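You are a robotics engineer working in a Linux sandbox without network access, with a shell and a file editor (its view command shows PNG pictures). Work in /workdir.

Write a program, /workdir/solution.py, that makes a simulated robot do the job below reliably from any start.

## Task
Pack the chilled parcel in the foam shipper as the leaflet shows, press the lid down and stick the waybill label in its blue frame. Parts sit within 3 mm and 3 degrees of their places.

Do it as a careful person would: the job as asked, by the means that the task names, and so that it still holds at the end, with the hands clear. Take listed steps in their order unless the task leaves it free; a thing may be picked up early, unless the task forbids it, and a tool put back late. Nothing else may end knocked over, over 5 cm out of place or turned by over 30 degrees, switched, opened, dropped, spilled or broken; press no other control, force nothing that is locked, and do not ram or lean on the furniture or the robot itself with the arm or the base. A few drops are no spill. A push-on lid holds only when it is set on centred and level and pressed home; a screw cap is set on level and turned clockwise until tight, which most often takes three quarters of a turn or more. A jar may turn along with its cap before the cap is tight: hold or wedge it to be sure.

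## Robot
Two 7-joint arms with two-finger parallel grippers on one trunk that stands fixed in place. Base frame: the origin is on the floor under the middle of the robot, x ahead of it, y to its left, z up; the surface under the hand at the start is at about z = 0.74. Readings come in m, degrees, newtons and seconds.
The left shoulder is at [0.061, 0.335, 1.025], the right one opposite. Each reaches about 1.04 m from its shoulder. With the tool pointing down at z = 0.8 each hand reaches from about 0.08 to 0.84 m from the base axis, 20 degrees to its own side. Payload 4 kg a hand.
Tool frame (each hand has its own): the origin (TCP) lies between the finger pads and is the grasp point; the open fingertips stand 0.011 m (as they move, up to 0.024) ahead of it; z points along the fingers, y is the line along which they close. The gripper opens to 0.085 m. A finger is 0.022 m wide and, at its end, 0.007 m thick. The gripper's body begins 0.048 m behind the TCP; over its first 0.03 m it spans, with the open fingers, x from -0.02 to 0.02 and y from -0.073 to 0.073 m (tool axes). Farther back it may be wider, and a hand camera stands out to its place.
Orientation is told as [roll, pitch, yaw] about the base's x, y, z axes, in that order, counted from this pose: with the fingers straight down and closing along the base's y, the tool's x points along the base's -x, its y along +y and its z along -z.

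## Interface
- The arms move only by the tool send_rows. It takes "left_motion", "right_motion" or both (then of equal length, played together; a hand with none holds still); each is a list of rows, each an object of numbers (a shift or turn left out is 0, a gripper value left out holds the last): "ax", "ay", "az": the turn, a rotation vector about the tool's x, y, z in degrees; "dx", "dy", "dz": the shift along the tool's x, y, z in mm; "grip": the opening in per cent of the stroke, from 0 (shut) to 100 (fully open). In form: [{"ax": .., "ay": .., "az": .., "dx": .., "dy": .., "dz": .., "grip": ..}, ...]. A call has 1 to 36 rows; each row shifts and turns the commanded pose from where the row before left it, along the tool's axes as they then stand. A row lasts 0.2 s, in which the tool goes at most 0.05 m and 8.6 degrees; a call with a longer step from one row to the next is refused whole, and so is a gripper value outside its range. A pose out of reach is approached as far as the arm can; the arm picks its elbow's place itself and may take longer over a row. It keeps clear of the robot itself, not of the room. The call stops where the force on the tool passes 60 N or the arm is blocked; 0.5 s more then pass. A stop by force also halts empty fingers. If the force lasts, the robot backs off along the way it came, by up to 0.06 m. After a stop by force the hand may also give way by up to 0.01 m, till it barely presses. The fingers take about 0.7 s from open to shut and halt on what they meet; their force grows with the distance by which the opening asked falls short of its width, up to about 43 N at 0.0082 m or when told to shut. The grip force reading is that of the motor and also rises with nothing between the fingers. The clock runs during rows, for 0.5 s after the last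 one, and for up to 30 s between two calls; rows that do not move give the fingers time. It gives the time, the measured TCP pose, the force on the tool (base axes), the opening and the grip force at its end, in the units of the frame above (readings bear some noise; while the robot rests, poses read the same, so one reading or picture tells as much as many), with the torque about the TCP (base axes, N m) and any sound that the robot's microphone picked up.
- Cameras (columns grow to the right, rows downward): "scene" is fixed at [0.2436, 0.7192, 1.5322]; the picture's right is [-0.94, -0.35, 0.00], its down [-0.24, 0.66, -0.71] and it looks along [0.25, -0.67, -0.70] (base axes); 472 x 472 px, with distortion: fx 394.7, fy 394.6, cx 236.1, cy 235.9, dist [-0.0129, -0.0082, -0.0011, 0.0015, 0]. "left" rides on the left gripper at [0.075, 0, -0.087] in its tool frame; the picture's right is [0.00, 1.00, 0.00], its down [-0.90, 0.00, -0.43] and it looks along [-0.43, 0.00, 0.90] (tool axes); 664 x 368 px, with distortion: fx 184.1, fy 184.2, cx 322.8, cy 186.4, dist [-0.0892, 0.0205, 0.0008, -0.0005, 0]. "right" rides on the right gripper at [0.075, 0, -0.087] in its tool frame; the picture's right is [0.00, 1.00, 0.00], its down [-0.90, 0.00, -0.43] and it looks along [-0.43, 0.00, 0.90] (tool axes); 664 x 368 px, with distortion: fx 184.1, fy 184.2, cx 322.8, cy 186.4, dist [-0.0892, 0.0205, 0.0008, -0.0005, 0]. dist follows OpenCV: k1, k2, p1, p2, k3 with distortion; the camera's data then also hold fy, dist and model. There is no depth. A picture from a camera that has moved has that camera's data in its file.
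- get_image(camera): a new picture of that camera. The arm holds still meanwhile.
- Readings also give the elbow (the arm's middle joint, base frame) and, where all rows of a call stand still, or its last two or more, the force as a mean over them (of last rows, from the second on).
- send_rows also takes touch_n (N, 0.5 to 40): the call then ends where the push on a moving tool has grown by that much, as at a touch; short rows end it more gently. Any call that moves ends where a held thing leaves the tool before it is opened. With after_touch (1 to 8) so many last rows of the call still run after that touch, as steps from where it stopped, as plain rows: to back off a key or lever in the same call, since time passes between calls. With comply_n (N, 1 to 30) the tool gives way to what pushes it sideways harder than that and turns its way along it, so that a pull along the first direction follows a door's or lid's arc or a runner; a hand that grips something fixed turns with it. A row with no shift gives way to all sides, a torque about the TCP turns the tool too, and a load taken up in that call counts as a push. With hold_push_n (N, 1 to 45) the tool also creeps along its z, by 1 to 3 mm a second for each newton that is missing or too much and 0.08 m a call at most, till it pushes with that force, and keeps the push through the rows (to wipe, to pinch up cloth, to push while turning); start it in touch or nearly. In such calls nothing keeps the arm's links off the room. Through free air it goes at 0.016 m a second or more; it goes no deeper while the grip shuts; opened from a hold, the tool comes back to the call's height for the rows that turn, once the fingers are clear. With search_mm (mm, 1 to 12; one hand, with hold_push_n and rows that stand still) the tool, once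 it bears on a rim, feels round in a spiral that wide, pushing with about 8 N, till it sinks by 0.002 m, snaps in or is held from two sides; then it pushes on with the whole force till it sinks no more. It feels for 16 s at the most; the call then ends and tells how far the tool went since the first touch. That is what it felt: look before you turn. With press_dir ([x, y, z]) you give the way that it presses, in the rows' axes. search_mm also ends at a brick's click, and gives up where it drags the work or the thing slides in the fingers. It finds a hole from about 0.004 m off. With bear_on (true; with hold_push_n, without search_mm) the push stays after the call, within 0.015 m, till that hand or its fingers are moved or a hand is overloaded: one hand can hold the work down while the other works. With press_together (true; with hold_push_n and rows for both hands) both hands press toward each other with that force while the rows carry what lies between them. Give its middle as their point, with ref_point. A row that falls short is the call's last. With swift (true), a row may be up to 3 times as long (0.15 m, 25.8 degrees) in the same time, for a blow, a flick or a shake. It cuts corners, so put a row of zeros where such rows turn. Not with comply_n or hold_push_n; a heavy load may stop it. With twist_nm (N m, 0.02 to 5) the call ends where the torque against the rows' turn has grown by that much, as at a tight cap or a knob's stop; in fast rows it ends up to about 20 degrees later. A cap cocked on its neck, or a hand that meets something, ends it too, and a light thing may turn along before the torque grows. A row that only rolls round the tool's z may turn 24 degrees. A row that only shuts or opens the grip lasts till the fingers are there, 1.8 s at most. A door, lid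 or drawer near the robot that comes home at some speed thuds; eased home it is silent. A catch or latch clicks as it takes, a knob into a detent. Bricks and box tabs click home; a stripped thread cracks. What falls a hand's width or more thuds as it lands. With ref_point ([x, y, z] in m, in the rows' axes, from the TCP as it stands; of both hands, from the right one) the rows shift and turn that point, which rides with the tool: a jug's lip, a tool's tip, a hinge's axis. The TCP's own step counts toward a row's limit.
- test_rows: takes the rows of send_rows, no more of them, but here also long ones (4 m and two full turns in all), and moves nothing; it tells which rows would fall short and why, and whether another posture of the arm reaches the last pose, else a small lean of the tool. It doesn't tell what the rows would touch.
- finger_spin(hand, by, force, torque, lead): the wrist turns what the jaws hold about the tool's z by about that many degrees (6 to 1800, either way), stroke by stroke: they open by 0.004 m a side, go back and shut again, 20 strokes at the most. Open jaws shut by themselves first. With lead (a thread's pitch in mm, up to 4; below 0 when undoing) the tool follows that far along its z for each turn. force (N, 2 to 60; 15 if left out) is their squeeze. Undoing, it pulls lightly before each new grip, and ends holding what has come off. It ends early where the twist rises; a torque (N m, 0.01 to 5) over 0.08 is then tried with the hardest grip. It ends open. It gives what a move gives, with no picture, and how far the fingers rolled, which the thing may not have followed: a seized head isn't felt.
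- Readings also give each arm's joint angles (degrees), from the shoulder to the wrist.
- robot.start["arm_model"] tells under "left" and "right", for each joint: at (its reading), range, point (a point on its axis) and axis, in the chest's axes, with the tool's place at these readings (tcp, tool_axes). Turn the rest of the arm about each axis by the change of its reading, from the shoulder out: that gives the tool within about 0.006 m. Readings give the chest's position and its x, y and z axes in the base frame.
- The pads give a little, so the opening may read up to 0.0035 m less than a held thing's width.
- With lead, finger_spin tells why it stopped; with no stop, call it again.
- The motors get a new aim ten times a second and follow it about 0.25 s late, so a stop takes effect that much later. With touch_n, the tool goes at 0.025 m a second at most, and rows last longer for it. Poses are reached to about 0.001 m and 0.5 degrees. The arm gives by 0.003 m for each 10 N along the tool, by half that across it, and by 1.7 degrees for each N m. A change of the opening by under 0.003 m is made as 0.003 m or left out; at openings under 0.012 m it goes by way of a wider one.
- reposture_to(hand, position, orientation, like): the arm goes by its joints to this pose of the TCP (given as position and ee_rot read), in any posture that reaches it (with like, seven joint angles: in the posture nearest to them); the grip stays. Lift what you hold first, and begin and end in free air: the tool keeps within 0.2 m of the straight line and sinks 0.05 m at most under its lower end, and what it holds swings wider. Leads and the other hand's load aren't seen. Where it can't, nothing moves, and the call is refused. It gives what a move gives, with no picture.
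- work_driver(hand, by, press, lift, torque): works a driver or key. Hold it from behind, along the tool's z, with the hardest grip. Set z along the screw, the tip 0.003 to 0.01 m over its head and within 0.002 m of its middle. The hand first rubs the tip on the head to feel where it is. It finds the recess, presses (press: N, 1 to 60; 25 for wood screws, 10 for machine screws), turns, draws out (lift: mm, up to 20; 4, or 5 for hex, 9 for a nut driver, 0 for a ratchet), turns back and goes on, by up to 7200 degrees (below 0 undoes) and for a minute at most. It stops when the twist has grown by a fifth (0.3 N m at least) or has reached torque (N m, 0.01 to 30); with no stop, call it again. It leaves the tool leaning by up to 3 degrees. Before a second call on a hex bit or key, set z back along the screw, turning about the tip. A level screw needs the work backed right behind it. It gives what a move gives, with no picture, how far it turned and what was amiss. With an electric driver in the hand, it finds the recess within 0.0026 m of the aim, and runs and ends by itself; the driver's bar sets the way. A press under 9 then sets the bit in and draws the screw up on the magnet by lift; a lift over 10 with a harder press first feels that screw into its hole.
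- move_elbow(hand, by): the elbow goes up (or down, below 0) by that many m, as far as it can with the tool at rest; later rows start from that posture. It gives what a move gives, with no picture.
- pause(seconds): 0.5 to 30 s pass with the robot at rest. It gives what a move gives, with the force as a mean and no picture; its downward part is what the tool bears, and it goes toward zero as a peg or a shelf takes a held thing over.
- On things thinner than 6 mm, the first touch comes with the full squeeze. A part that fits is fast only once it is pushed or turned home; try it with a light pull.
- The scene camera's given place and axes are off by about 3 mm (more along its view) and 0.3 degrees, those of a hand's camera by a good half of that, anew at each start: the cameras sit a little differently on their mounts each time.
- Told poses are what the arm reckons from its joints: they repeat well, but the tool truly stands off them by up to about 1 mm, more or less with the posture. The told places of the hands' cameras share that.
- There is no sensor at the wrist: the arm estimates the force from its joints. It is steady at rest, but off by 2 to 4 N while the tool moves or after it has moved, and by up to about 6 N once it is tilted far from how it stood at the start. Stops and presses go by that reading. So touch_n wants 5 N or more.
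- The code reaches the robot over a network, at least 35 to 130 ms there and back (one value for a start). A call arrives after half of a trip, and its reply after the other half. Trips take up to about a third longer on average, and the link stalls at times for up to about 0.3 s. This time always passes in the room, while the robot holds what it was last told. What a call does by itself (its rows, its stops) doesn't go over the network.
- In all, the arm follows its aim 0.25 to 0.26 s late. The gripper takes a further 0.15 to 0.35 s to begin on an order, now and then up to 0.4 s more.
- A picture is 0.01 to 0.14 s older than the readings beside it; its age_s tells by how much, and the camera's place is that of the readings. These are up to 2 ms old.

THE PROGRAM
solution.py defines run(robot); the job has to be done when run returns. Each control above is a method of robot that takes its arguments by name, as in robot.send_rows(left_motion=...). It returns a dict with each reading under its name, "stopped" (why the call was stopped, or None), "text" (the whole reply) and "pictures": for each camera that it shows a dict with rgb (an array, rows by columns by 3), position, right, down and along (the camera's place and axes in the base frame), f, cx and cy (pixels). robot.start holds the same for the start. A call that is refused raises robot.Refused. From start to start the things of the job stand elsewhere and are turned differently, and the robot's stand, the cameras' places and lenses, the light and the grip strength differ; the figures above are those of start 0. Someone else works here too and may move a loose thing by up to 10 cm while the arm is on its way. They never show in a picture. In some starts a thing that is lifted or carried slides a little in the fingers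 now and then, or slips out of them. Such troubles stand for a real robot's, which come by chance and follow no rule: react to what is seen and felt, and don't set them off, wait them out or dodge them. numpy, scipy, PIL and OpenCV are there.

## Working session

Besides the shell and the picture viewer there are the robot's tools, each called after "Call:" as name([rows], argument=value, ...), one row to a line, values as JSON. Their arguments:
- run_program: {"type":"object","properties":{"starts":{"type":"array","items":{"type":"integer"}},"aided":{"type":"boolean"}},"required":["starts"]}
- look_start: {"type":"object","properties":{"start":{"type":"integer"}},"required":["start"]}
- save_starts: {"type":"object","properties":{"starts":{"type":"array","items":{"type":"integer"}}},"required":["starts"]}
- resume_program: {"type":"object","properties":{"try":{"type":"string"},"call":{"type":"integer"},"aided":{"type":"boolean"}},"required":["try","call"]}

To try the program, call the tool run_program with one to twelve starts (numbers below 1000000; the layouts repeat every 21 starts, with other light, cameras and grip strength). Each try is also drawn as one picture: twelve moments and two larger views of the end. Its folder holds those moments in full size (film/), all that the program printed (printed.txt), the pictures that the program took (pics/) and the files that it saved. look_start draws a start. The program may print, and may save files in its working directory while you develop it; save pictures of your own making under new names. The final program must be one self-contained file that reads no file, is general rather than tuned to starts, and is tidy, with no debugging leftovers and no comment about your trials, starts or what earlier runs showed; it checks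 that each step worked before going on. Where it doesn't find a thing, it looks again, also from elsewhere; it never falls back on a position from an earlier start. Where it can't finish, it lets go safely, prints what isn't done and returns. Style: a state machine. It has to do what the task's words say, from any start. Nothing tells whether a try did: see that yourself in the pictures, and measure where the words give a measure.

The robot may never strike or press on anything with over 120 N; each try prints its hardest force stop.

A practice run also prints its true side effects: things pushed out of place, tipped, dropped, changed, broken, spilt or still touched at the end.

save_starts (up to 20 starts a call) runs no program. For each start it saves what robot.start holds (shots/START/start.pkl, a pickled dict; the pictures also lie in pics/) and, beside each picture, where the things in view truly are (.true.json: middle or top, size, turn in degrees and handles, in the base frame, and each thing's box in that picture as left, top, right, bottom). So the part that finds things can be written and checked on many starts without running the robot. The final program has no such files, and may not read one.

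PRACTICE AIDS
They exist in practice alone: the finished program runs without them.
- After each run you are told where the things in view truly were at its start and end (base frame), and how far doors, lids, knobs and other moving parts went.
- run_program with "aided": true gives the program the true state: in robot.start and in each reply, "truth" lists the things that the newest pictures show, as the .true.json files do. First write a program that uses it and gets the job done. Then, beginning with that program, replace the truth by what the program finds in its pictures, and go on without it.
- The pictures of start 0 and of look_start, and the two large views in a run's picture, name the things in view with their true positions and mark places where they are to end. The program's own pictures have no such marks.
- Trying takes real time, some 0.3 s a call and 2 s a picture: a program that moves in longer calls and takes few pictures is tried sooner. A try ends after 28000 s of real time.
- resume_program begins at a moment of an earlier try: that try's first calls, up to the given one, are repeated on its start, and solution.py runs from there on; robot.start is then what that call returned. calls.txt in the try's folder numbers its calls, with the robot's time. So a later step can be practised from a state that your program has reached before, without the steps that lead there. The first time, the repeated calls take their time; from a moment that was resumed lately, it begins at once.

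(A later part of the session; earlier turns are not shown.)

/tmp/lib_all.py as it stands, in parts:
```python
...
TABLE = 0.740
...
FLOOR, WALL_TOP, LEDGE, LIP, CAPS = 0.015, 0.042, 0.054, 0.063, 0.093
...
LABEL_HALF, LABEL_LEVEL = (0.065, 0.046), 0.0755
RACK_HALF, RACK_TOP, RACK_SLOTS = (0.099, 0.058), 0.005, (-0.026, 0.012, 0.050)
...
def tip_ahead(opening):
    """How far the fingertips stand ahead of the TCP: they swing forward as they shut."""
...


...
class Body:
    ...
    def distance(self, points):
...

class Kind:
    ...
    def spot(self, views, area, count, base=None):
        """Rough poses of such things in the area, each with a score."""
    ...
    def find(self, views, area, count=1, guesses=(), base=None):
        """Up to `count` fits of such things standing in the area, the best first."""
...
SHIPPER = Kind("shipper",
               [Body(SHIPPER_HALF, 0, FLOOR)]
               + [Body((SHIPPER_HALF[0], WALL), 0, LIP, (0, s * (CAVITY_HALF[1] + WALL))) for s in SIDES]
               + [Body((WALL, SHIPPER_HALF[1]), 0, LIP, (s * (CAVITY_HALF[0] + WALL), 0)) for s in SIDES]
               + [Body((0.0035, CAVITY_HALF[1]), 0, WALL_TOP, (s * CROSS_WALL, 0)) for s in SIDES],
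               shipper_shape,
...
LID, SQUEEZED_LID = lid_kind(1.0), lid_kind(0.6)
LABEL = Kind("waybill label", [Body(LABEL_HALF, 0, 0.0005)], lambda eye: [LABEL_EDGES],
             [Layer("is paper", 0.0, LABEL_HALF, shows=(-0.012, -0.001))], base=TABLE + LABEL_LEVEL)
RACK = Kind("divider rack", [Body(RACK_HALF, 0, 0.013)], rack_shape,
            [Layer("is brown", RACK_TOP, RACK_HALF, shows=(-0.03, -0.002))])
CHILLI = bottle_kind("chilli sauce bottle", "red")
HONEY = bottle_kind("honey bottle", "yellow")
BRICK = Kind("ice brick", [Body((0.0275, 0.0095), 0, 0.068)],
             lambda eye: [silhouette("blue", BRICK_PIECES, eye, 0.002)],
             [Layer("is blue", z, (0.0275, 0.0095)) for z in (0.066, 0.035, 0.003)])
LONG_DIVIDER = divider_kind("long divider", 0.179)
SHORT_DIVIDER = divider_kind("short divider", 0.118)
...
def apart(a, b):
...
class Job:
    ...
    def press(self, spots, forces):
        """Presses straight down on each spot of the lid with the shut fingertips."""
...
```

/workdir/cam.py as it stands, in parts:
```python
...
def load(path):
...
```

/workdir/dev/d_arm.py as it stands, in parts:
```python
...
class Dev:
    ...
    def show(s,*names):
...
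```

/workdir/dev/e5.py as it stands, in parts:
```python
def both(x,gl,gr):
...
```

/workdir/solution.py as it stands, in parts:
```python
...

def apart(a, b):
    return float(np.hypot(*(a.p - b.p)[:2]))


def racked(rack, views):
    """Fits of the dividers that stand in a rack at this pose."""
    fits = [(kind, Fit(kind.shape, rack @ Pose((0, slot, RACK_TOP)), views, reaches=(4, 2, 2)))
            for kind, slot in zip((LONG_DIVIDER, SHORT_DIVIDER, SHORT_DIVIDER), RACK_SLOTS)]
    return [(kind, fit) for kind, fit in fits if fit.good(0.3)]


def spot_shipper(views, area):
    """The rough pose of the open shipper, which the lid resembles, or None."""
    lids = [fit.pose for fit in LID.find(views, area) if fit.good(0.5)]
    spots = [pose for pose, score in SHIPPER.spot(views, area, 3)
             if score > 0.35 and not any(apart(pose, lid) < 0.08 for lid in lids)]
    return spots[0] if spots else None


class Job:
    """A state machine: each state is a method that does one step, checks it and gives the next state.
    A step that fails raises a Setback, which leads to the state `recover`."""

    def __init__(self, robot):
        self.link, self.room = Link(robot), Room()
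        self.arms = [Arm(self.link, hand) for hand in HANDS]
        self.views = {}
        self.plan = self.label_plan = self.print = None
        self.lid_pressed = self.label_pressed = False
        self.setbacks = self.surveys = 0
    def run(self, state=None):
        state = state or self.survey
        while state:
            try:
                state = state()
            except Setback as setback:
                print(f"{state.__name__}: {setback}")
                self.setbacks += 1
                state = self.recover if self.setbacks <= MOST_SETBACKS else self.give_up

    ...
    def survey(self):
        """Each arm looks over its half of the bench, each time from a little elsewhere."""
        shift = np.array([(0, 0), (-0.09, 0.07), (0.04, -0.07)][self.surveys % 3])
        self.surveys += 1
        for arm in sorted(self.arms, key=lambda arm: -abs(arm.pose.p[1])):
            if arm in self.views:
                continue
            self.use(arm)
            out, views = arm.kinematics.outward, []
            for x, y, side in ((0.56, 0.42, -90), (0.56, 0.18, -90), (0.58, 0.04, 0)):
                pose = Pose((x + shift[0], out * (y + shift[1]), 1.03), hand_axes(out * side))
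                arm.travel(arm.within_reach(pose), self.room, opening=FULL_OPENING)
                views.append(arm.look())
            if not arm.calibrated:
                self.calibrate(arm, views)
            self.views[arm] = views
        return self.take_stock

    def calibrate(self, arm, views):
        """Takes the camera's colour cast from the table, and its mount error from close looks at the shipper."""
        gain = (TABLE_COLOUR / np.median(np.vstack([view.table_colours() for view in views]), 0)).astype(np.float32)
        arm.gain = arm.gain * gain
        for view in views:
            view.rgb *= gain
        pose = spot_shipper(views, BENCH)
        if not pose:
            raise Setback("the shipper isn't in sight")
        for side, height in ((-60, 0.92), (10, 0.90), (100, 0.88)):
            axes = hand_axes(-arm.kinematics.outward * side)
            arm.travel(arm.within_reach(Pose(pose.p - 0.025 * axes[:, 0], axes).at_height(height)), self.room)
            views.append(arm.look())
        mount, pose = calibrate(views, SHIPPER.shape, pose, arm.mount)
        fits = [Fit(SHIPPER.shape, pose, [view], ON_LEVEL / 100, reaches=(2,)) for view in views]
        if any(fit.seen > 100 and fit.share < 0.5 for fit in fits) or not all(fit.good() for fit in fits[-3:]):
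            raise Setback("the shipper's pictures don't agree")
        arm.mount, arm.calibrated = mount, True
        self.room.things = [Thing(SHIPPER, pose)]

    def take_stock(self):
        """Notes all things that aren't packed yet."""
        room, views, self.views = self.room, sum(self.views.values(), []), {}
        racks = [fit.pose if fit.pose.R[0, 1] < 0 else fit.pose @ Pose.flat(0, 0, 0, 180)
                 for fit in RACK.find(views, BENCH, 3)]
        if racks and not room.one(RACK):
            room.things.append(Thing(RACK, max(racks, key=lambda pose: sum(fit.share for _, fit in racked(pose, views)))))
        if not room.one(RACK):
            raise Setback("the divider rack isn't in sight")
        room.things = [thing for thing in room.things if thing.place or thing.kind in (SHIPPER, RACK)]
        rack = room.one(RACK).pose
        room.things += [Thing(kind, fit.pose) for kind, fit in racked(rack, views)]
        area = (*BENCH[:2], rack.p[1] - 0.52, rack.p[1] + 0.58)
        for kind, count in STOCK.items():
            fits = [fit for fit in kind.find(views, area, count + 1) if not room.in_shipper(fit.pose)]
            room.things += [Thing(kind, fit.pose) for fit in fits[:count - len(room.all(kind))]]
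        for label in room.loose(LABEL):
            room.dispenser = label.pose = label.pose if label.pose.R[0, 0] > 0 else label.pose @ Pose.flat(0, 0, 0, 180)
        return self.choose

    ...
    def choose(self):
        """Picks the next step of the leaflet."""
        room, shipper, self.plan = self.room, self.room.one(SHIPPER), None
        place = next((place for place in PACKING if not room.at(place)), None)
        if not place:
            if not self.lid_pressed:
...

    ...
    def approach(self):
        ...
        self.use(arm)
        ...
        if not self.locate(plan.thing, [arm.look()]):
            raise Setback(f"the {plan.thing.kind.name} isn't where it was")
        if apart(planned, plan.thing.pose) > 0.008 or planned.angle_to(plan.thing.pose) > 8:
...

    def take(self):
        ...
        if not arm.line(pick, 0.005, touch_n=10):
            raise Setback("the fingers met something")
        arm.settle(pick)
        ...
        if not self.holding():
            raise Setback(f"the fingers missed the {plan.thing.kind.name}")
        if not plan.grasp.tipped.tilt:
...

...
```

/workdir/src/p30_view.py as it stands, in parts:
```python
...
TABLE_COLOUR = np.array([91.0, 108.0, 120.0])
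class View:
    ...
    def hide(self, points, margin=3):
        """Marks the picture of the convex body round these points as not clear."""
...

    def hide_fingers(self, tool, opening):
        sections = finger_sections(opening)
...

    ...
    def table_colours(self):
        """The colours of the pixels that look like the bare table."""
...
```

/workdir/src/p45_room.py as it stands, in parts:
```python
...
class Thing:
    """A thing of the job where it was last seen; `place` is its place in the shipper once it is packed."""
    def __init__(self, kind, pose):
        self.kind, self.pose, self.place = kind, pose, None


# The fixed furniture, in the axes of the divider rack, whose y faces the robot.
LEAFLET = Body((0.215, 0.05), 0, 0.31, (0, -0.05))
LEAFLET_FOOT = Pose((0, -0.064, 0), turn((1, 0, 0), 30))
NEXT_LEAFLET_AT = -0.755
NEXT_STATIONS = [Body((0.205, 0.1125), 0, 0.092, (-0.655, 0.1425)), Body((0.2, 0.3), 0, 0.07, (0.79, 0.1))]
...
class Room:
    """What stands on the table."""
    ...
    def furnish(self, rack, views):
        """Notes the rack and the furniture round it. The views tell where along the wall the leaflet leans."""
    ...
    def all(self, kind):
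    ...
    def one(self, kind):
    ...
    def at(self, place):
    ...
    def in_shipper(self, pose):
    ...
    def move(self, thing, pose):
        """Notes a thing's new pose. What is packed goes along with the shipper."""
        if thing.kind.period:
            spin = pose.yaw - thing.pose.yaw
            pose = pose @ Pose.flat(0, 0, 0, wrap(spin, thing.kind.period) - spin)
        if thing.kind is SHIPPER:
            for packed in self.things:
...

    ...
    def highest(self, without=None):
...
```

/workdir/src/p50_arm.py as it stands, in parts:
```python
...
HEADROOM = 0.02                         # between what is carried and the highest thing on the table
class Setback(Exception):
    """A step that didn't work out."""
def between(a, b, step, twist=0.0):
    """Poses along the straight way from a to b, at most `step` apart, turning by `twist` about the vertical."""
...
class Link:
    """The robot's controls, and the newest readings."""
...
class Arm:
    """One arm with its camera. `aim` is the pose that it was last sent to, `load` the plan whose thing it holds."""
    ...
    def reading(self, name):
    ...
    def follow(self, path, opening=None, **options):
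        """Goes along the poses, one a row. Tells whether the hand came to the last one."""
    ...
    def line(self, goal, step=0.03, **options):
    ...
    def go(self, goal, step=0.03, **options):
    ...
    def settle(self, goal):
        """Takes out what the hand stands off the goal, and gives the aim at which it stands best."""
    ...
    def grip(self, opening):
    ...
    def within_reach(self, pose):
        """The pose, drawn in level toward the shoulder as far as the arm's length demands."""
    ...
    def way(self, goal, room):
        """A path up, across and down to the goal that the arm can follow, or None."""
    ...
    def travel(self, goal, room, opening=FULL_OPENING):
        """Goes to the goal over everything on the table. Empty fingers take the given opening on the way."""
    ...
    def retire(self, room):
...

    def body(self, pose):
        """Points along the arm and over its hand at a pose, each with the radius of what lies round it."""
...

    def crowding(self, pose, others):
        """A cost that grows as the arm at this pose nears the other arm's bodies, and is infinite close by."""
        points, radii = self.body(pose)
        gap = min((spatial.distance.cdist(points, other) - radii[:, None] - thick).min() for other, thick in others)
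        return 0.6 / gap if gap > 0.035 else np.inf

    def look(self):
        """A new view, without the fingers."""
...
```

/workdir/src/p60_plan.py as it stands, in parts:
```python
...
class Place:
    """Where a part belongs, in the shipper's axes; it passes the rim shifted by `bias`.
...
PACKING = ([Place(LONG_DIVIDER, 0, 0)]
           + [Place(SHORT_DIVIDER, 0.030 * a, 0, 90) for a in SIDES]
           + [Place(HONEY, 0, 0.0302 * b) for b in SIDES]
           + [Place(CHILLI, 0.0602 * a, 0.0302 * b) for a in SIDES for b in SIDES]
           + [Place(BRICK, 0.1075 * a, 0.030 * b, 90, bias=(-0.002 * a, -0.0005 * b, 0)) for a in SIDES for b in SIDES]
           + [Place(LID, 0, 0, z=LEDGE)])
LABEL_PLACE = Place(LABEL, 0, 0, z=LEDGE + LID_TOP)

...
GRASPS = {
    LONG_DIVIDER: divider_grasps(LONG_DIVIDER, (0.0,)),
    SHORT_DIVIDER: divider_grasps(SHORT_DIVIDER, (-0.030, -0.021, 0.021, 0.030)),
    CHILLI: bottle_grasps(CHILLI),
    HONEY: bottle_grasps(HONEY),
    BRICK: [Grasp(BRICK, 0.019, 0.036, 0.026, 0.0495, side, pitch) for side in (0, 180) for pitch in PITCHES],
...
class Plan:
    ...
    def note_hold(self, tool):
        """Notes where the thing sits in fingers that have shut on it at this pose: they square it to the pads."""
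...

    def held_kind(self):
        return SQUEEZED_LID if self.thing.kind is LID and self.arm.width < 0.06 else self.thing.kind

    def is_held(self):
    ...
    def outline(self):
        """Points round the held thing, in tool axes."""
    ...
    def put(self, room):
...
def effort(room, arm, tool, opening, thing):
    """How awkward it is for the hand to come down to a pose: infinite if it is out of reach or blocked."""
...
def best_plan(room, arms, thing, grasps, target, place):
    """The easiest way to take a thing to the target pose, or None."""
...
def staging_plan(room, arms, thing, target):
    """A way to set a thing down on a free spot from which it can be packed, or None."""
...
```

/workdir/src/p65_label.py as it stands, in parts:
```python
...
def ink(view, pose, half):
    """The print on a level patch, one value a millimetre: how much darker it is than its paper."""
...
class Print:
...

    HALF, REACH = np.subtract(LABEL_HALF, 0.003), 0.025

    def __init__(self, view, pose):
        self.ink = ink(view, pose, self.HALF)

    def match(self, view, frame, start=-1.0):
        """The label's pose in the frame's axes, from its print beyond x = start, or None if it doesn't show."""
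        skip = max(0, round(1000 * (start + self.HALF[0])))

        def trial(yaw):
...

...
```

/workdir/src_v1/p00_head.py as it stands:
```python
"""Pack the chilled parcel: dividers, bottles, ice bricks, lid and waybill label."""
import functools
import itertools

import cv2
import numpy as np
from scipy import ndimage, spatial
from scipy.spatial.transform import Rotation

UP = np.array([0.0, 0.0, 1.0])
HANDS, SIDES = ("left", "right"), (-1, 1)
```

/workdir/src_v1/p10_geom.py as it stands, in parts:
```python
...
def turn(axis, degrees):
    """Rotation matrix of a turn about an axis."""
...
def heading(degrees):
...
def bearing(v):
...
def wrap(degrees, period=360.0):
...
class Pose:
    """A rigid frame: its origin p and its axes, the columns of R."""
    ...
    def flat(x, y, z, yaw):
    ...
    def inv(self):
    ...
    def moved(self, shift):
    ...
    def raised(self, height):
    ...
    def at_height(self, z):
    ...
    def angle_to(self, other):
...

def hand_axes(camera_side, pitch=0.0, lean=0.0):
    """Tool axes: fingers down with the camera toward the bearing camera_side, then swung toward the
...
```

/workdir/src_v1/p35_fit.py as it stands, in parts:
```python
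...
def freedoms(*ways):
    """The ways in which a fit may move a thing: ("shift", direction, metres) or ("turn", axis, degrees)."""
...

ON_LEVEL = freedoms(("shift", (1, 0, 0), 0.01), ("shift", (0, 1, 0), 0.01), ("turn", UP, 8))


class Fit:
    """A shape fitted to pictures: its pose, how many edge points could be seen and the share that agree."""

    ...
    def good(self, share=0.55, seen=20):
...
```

```bash
cd /workdir && python3 - <<'EOF'
import re
def sub(path, old, new, count=1):
    s = open(path).read()
    assert old in s, (path, old)
    open(path, 'w').write(s.replace(old, new, count))

sub('src/p00_head.py', 'import functools\n', 'import contextlib\nimport copy\nimport functools\n')

sub('src/p30_view.py', '''    def hide_fingers(self, tool, opening):''', '''    def without(self, bodies):
        """This view with several bodies hidden."""
        view = copy.copy(self)
        view.clear = self.clear.copy()
        for points in bodies:
            view.hide(points, 1)
        return view

    def hide_fingers(self, tool, opening):''')

sub('src/p35_fit.py', '''ON_LEVEL = freedoms(("shift", (1, 0, 0), 0.01), ("shift", (0, 1, 0), 0.01), ("turn", UP, 8))
''', '''ON_LEVEL = freedoms(("shift", (1, 0, 0), 0.01), ("shift", (0, 1, 0), 0.01), ("turn", UP, 8))
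UPRIGHT = freedoms(("shift", (1, 0, 0), 0.002), ("shift", (0, 1, 0), 0.002), ("shift", UP, 0.01), ("turn", UP, 3))
ANYHOW = freedoms(("shift", (1, 0, 0), 0.005), ("shift", (0, 1, 0), 0.005), ("shift", UP, 0.008),
                  ("turn", UP, 3), ("turn", (1, 0, 0), 3), ("turn", (0, 1, 0), 3))
''')

sub('src/p10_geom.py', '''def hand_axes(''', '''def apart(a, b):
    """The level distance between two poses."""
    return float(np.hypot(*(a.p - b.p)[:2]))


def hand_axes(''')

sub('src/p45_room.py', '''        self.kind, self.pose, self.place = kind, pose, None
''', '''        self.kind, self.pose, self.place = kind, pose, None

    def likeliest(self, pose):
        """Of the poses in which the thing looks the same, the one that is turned least from its last."""
        spin = pose.yaw - self.pose.yaw
        return pose @ Pose.flat(0, 0, 0, wrap(spin, self.kind.period) - spin) if self.kind.period else pose
''')
sub('src/p45_room.py', '''        if thing.kind.period:
            spin = pose.yaw - thing.pose.yaw
            pose = pose @ Pose.flat(0, 0, 0, wrap(spin, thing.kind.period) - spin)
        if thing.kind is SHIPPER:''', '''        pose = thing.likeliest(pose)
        if thing.kind is SHIPPER:''')

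sub('src/p50_arm.py', '''    def body(self, pose):''', '''    def press(self, pads, forces, room):
        """Presses straight down with the shut fingertips, from each of these poses in turn."""
        self.travel(pads[0].raised(0.03), room, opening=0)
        for pad, force in zip(pads, forces):
            over = pad.at_height(max(self.aim.p[2], pad.p[2] + 0.012))
            self.follow(between(self.aim, over, 0.04) + between(over, pad.raised(0.002), 0.008))
            self.follow([self.aim] * 9, hold_push_n=force, press_dir=(-pad.R[2]).tolist())
            firm = self.reading("contact_force")[2] > 0.6 * force and -0.025 < self.pose.p[2] - pad.p[2] < 0.006
            self.line(self.aim.at_height(pad.p[2] + 0.035), 0.015)
            if not firm:
                raise Setback("the fingers found nothing firm to press")

    def body(self, pose):''')
sub('src/p50_arm.py', '''        gap = min((spatial.distance.cdist(points, other) - radii[:, None] - thick).min() for other, thick in others)
''', '''        gap = min((spatial.distance.cdist(points, other) - radii[:, None] - thick).min() for other, thick in others)
''')

sub('src/p60_plan.py', '''LABEL_PLACE = Place(''', '''LID_PLACE = PACKING[-1]
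LABEL_PLACE = Place(''')
sub('src/p60_plan.py', '''    def held_kind(self):''', '''    def note_slide(self, view, shape):
        """Notes how the thing sits in the fingers if this view shows that it has slid."""
        tool = self.arm.pose
        held, (x, y, _) = tool @ self.in_hand, tool.R.T
        free = freedoms(("shift", x, 0.002), ("shift", y, 0.001), ("shift", UP, 0.008), ("turn", y, 6))
        free[-1, :3] = np.cross(free[-1, 3:], held.p - tool.p)
        for ways in (free[:-1], free):
            fit = max((Fit(shape, held.raised(-sunk), [view], ways, reaches=(6, 4, 2, 2))
                       for sunk in (0, 0.008, 0.016, 0.024, -0.008)), key=lambda fit: round(fit.share, 1))
            if fit.good(0.7):
                if fit.pose.angle_to(held) > 3:
                    self.in_hand = tool.inv() @ fit.pose
                elif abs(fit.pose.p[2] - held.p[2]) > 0.0025:
                    self.in_hand = tool.inv() @ held.at_height(fit.pose.p[2])
                return

    def turn_back(self):
        """Makes the spot from which the thing was taken its place."""
        x, y, z = self.thing.pose.p
        self.place, self.spin = Place(self.thing.kind, x, y, self.thing.pose.yaw, z, packed=False), 0

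    def held_kind(self):''')
s = open('src/p60_plan.py').read()
s += '''

def easiest_press(room, arms, spots, others=()):
    """The arm, and its poses, that press best on these spots of the lid, clear of the other arm's bodies."""
    best, least = (None, None), np.inf
    for arm, side, pitch in itertools.product(arms, range(0, 360, 30), (0, 15, 30, -15, -30) if others else (0,)):
        axes = hand_axes(room.one(LID).pose.yaw + side, pitch)
        pads = [Pose(spot - tip_ahead(0) * axes[:, 2] + 0.011 * abs(axes[2, 0]) * UP, axes) for spot in spots]
        cost = np.mean([effort(room, arm, pad.raised(0.02), 0.0, None) for pad in pads])
        cost += arms.index(arm) + arm.aim.angle_to(pads[0]) / 90 + (side % 90 > 0) + abs(pitch) / 10
        if others and cost < least:
            cost += arm.crowding(pads[0], others)
        if cost < least:
            best, least = (arm, pads), cost
    return best
'''
open('src/p60_plan.py', 'w').write(s)

sub('src/p65_label.py', '''    HALF, REACH = np.subtract(LABEL_HALF, 0.003), 0.025

    def __init__(self, view, pose):
        self.ink = ink(view, pose, self.HALF)

    def match(self, view, frame, start=-1.0):
        """The label's pose in the frame's axes, from its print beyond x = start, or None if it doesn't show."""
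        skip = max(0, round(1000 * (start + self.HALF[0])))
''', '''    HALF, REACH = np.subtract(LABEL_HALF, 0.003), 0.025

    def __init__(self, view, pose):
        self.ink = ink(view, pose, self.HALF)

    def match(self, view, frame, start=-1.0):
        """The label's pose in the frame's axes, from its print beyond x = start, or None if it doesn't show."""
        skip = max(0, round(1000 * (start + self.HALF[0])))
''')
EOF
cat > src/p68_find.py <<'EOF'


# ---------------------------------------------------------------- finding things

STOCK = {LID: 1, LABEL: 1, CHILLI: 4, HONEY: 2, BRICK: 4}
DIVIDERS = (LONG_DIVIDER, SHORT_DIVIDER)
BENCH = (0.22, 0.96, -0.68, 0.60)


def around(pose, radius):
    return pose.p[0] - radius, pose.p[0] + radius, pose.p[1] - radius, pose.p[1] + radius


def racked(rack, views):
    """Fits of the dividers that stand in a rack at this pose."""
    fits = [(kind, Fit(kind.shape, rack @ Pose((0, slot, RACK_TOP)), views, reaches=(4, 2, 2)))
            for kind, slot in zip((LONG_DIVIDER, SHORT_DIVIDER, SHORT_DIVIDER), RACK_SLOTS)]
    return [(kind, fit) for kind, fit in fits if fit.good(0.3)]


def find_rack(views):
    """The pose of the divider rack, or None."""
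    poses = [Fit(RACK.shape, pose, views, reaches=(8, 4, 2, 2)).pose for pose, score in RACK.spot(views, BENCH, 4) if score > 0.55]
    poses = [pose if pose.R[0, 1] < 0 else pose @ Pose.flat(0, 0, 0, 180) for pose in poses]
    return max(poses, key=lambda pose: sum(fit.share for _, fit in racked(pose, views)), default=None)


def spot_shipper(views):
    """The rough pose of the open shipper, which the lid resembles, or None."""
    lids = [fit.pose for fit in LID.find(views, BENCH) if fit.good(0.5)]
    spots = [pose for pose, score in SHIPPER.spot(views, BENCH, 3)
             if score > 0.35 and not any(apart(pose, lid) < 0.08 for lid in lids)]
    return spots[0] if spots else None


def sight_shipper(room, views, guesses=()):
    """Notes where these views show the shipper, or its lid once that is on: about where it was, or near
    one of the guesses. Tells whether they show it."""
    shipper, lid = room.one(SHIPPER), room.at(LID_PLACE)
    top, fits = lid or shipper, []
    for guess in [top.pose] + [top.likeliest(guess) for guess in guesses]:
        contents = [(guess @ top.pose.inv() @ thing.pose).at(thing.kind.corners) for thing in room.things if thing.place and not lid]
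        fits.append(Fit(top.kind.shape, guess, [view.without(contents) for view in views], reaches=(7, 4, 2, 2)))
    fit = max(fits, key=lambda fit: fit.share * fit.good())
    if fit.good(0.72):
        room.move(shipper, fit.pose @ top.pose.inv() @ shipper.pose)
    return fit.good(0.72)


def find_lid(views, last):
    """The pose of the lid, which may lie tilted on other things, near its last pose; or None."""
    guesses = [last] + [pose for base in (0, 0.03, LEDGE, 0.075) for pose, _ in LID.spot(views, around(last, 0.16), 1, TABLE + base)]
    fits = [Fit(LID.shape, pose @ Pose(R=turn((1, 0, 0), lean)), views, 2 * ANYHOW, reaches=(14, 10, 7, 4, 2, 2))
            for pose in guesses for lean in (0, 12, -12)]
    fit = max(fits, key=lambda fit: fit.share * fit.good())
    return fit.pose if fit.good(0.6) else None


def locate(room, thing, views, radius=0.14):
    """Notes where these views show a loose thing and its like nearby. Tells whether they show the thing."""
    kind = thing.kind
    if kind in DIVIDERS or room.in_shipper(thing.pose):
        fit = Fit(kind.top_shape, thing.pose, views, reaches=(6, 3, 2))
        if fit.good():
            room.move(thing, fit.pose)
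        if fit.good() or kind in DIVIDERS:
            return fit.good()
    loose = room.loose(kind)
    fits = [fit for fit in kind.find(views, around(thing.pose, radius), len(loose) + 1, [thing.pose])
            if fit.good() and not room.in_shipper(fit.pose)]
    for other, fit in sorted(itertools.product(loose, fits), key=lambda pair: apart(pair[0].pose, pair[1].pose)):
        if other in loose and fit in fits and apart(other.pose, fit.pose) < (1.5 * radius if other is thing else 0.02):
            room.move(other, fit.pose)
            loose.remove(other)
            fits.remove(fit)
    return thing not in loose


def stands_at(kind, pose, views):
    """Tells whether these views show a packed part at this pose."""
    fit = Fit(kind.top_shape, pose, views, UPRIGHT, reaches=(6, 3, 2))
    return fit.good(0.5) and apart(fit.pose, pose) < 0.0033 and abs(fit.pose.p[2] - pose.p[2]) < 0.004 and fit.pose.angle_to(pose) < 4
EOF
cat > src/p70_job.py <<'EOF'


# ---------------------------------------------------------------- the job

MOST_SETBACKS, MOST_SURVEYS = 20, 5
# A part that doesn't go in is tried a little aside, in the shipper's axes.
NUDGES = 0.0015 * np.array([(0, 0, 0), (0, 0, 0), (1, 0, 0), (-1, 0, 0), (0, 1, 0), (0, -1, 0)])


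class Job:
    """A state machine: each state is a method that does one step, checks it and gives the next state.
    A step that fails raises a Setback, which leads to the state `recover`."""

    def __init__(self, robot):
        self.link, self.room = Link(robot), Room()
        self.arms = [Arm(self.link, hand) for hand in HANDS]
        self.views, self.pressed = {}, set()
        self.plan = self.print = self.label_off = None
        self.setbacks = self.surveys = 0

    def run(self, state=None):
        state = state or self.survey
        while state:
            try:
                state = state()
            except Setback as setback:
                print(f"{state.__name__}: {setback}")
                self.setbacks += 1
                state = self.recover if self.setbacks <= MOST_SETBACKS else self.finish

    def free_arms(self):
        return [arm for arm in self.arms if not arm.load]

    def use(self, arm):
        """Makes this arm the working one, and puts the other out of the way."""
        self.arms.sort(key=lambda other: other is not arm)
        self.arms[1].retire(self.room)
        return arm

    def look_round(self, spot):
        """Two views of a spot from above, with a free arm."""
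        arm, views = self.use(self.free_arms()[0]), []
        ahead = bearing(spot - arm.kinematics.shoulder)
        for side in sorted((ahead - 45, ahead + 45), key=lambda side: -heading(side) @ arm.aim.R[:, 0]):
            pose = Pose(spot - 0.12 * heading(side), hand_axes(side, 20)).at_height(1.0)
            arm.travel(arm.within_reach(pose), self.room)
            views.append(arm.look())
        return views

    def look_down(self, spot):
        """A close view of a spot on the lid, with a free arm."""
        arm = self.use(self.free_arms()[0])
        axes = hand_axes(bearing(arm.aim.R[:, 0]))
        arm.travel(arm.within_reach(Pose(spot - 0.03 * axes[:, 0], axes).at_height(0.95)), self.room)
        return arm.look()

    def find_shipper(self):
        """Looks for the open shipper round its last place, and gives the views."""
        last = self.room.one(SHIPPER).pose
        views = self.look_round(last.p)
        if not sight_shipper(self.room, views, [pose for pose, _ in SHIPPER.spot(views, around(last, 0.16), 4)]):
            raise Setback("the shipper isn't in sight")
        return views

    # ---- taking stock

    def survey(self):
        """Each arm looks over its half of the bench, each time from a little elsewhere."""
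        shift = np.array([(0, 0), (-0.09, 0.07), (0.04, -0.07)][self.surveys % 3])
        self.surveys += 1
        for arm in sorted(self.free_arms(), key=lambda arm: -abs(arm.pose.p[1])):
            if arm in self.views:
                continue
            self.use(arm)
            out, views = arm.kinematics.outward, []
            for x, y, side in ((0.56, 0.42, -90), (0.56, 0.18, -90), (0.58, 0.04, 0)):
                pose = Pose((x + shift[0], out * (y + shift[1]), 1.03), hand_axes(out * side))
                arm.travel(arm.within_reach(pose), self.room)
                views.append(arm.look())
            if not arm.calibrated:
                self.calibrate(arm, views)
            self.views[arm] = views
        return self.take_stock

    def calibrate(self, arm, views):
        """Takes the camera's colour cast from the table, and its mount error from close looks at the shipper."""
        gain = (TABLE_COLOUR / np.median(np.vstack([view.table_colours() for view in views]), 0)).astype(np.float32)
        arm.gain = arm.gain * gain
        for view in views:
            view.rgb *= gain
        pose = spot_shipper(views)
        if not pose:
            raise Setback("the shipper isn't in sight")
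        for side, height in ((-60, 0.92), (10, 0.90), (100, 0.88)):
            axes = hand_axes(-arm.kinematics.outward * side)
            arm.travel(arm.within_reach(Pose(pose.p - 0.025 * axes[:, 0], axes).at_height(height)), self.room)
            views.append(arm.look())
        mount, pose = calibrate(views, SHIPPER.shape, pose, arm.mount)
        fits = [Fit(SHIPPER.shape, pose, [view], ON_LEVEL / 100, reaches=(2,)) for view in views]
        if any(fit.seen > 100 and fit.share < 0.5 for fit in fits) or not all(fit.good() for fit in fits[-3:]):
            raise Setback("the shipper's pictures don't agree")
        arm.mount, arm.calibrated = mount, True
        self.room.things = [Thing(SHIPPER, pose)]

    def take_stock(self):
        """Notes all things that aren't packed yet."""
        room, views, self.views = self.room, sum(self.views.values(), []), {}
        if not room.one(RACK):
            rack = find_rack(views)
            if not rack:
                raise Setback("the divider rack isn't in sight")
            room.furnish(rack, views)
        held = [arm.load.thing for arm in self.arms if arm.load]
        room.things = [thing for thing in room.things if thing.place or thing.kind in (SHIPPER, RACK) or thing in held]
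        rack = room.one(RACK).pose
        room.things += [Thing(kind, fit.pose) for kind, fit in racked(rack, views)]
        area = (*BENCH[:2], rack.p[1] - 0.52, rack.p[1] + 0.58)
        for kind, count in STOCK.items():
            fits = [fit for fit in kind.find(views, area, count + 1) if not room.in_shipper(fit.pose)]
            room.things += [Thing(kind, fit.pose) for fit in fits[:count - len(room.all(kind))]]
        for label in room.loose(LABEL):
            room.dispenser = label.pose = label.pose if label.pose.R[0, 0] > 0 else label.pose @ Pose.flat(0, 0, 0, 180)
        return self.choose

    def look_again(self):
        return self.survey if self.surveys < MOST_SURVEYS else self.finish

    def choose(self):
        """Picks the next step of the leaflet."""
        room, self.plan = self.room, None
        if not all(map(room.at, PACKING)):
            return self.plan_move
        if LID not in self.pressed:
            return self.press_lid
        if room.at(LABEL_PLACE):
            return self.inspect_label if LABEL in self.pressed else self.press_label
        self.plan = next((arm.load for arm in self.arms if arm.load), None)
        if self.plan:
            return self.post_watcher
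        return self.sight_label if room.one(LABEL) else self.look_again

    # ---- packing

    def plan_move(self):
        room, shipper, arms = self.room, self.room.one(SHIPPER).pose, self.free_arms()
        place = next(place for place in PACKING if not room.at(place))
        loose, target = sorted(room.loose(place.kind), key=lambda thing: apart(thing.pose, shipper)), shipper @ place.pose
        plans = itertools.chain((best_plan(room, arms, thing, GRASPS[thing.kind], target, place) for thing in loose),
                                (staging_plan(room, arms, thing, target) for thing in loose))
        self.plan = next(filter(None, plans), None)
        return self.approach if self.plan else self.look_again

    def approach(self):
        plan, arm = self.plan, self.use(self.plan.arm)
        planned = plan.thing.pose
        arm.travel(arm.within_reach(plan.pick().raised(plan.grasp.depth + 0.018)), self.room, plan.grasp.opening)
        if not locate(self.room, plan.thing, [arm.look()]):
            raise Setback(f"the {plan.thing.kind.name} isn't where it was")
        if apart(planned, plan.thing.pose) > 0.008 or planned.angle_to(plan.thing.pose) > 8:
            return self.choose
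        return self.take

    def take(self):
        plan, arm = self.plan, self.plan.arm
        pick = plan.pick()
        arm.go(pick.raised(plan.grasp.depth + 0.005))
        if not arm.line(pick, 0.005, touch_n=10):
            raise Setback("the fingers met something")
        arm.settle(pick)
        arm.grip(0)
        if plan.thing.kind is LID:
            arm.follow([arm.aim])
        if not plan.is_held():
            arm.grip(plan.grasp.opening)
            raise Setback(f"the fingers missed the {plan.thing.kind.name}")
        arm.load = plan
        if not plan.grasp.tipped.tilt:
            plan.note_hold(arm.pose)
        arm.line(arm.aim.moved((plan.thing.pose @ plan.grasp.tipped).R[:, 2] * 0.02), 0.007)
        return self.carry

    def carry(self):
        """Brings the thing over the shipper, and looks at both."""
        plan, arm, room = self.plan, self.use(self.plan.arm), self.room
        kind = plan.thing.kind
        above = plan.put(room).raised(room.highest(plan.thing) + HEADROOM - plan.target(room).p[2])
        if kind is LID:
            above = above.moved(0.14 * above.R[:, 1] * np.sign(above.R[:, 1] @ (plan.pick().p - above.p) or 1))
        if plan.is_held():
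            arm.travel(arm.within_reach(above), room)
        if not plan.is_held():
            raise Setback(f"the {kind.name} has slipped out")
        view = arm.look()
        if kind not in DIVIDERS:
            plan.note_slide(view, plan.held_kind().shape)
        view.hide(arm.pose.at(plan.outline()))
        if plan.place.packed and not sight_shipper(room, [view]):
            return self.seek_shipper
        return self.line_up

    def seek_shipper(self):
        self.find_shipper()
        return self.carry

    def line_up(self):
        """Brings the held thing to just over the rim, and notes by how much the hand's aim must lead."""
        plan, arm = self.plan, self.plan.arm
        entry = plan.entry(self.room)
        if apart(arm.aim, entry) > 0.004 or arm.aim.angle_to(entry) > 2:
            arm.go(arm.within_reach(entry.at_height(max(arm.aim.p[2], entry.p[2] + 0.015))))
        if not arm.line(entry, 0.005, touch_n=8):
            raise Setback(f"the {plan.thing.kind.name} met something above its place")
        arm.settle(entry)
        return self.set_lid if plan.thing.kind is LID and plan.place.packed else self.insert
EOF
```

```text
(no output)
```

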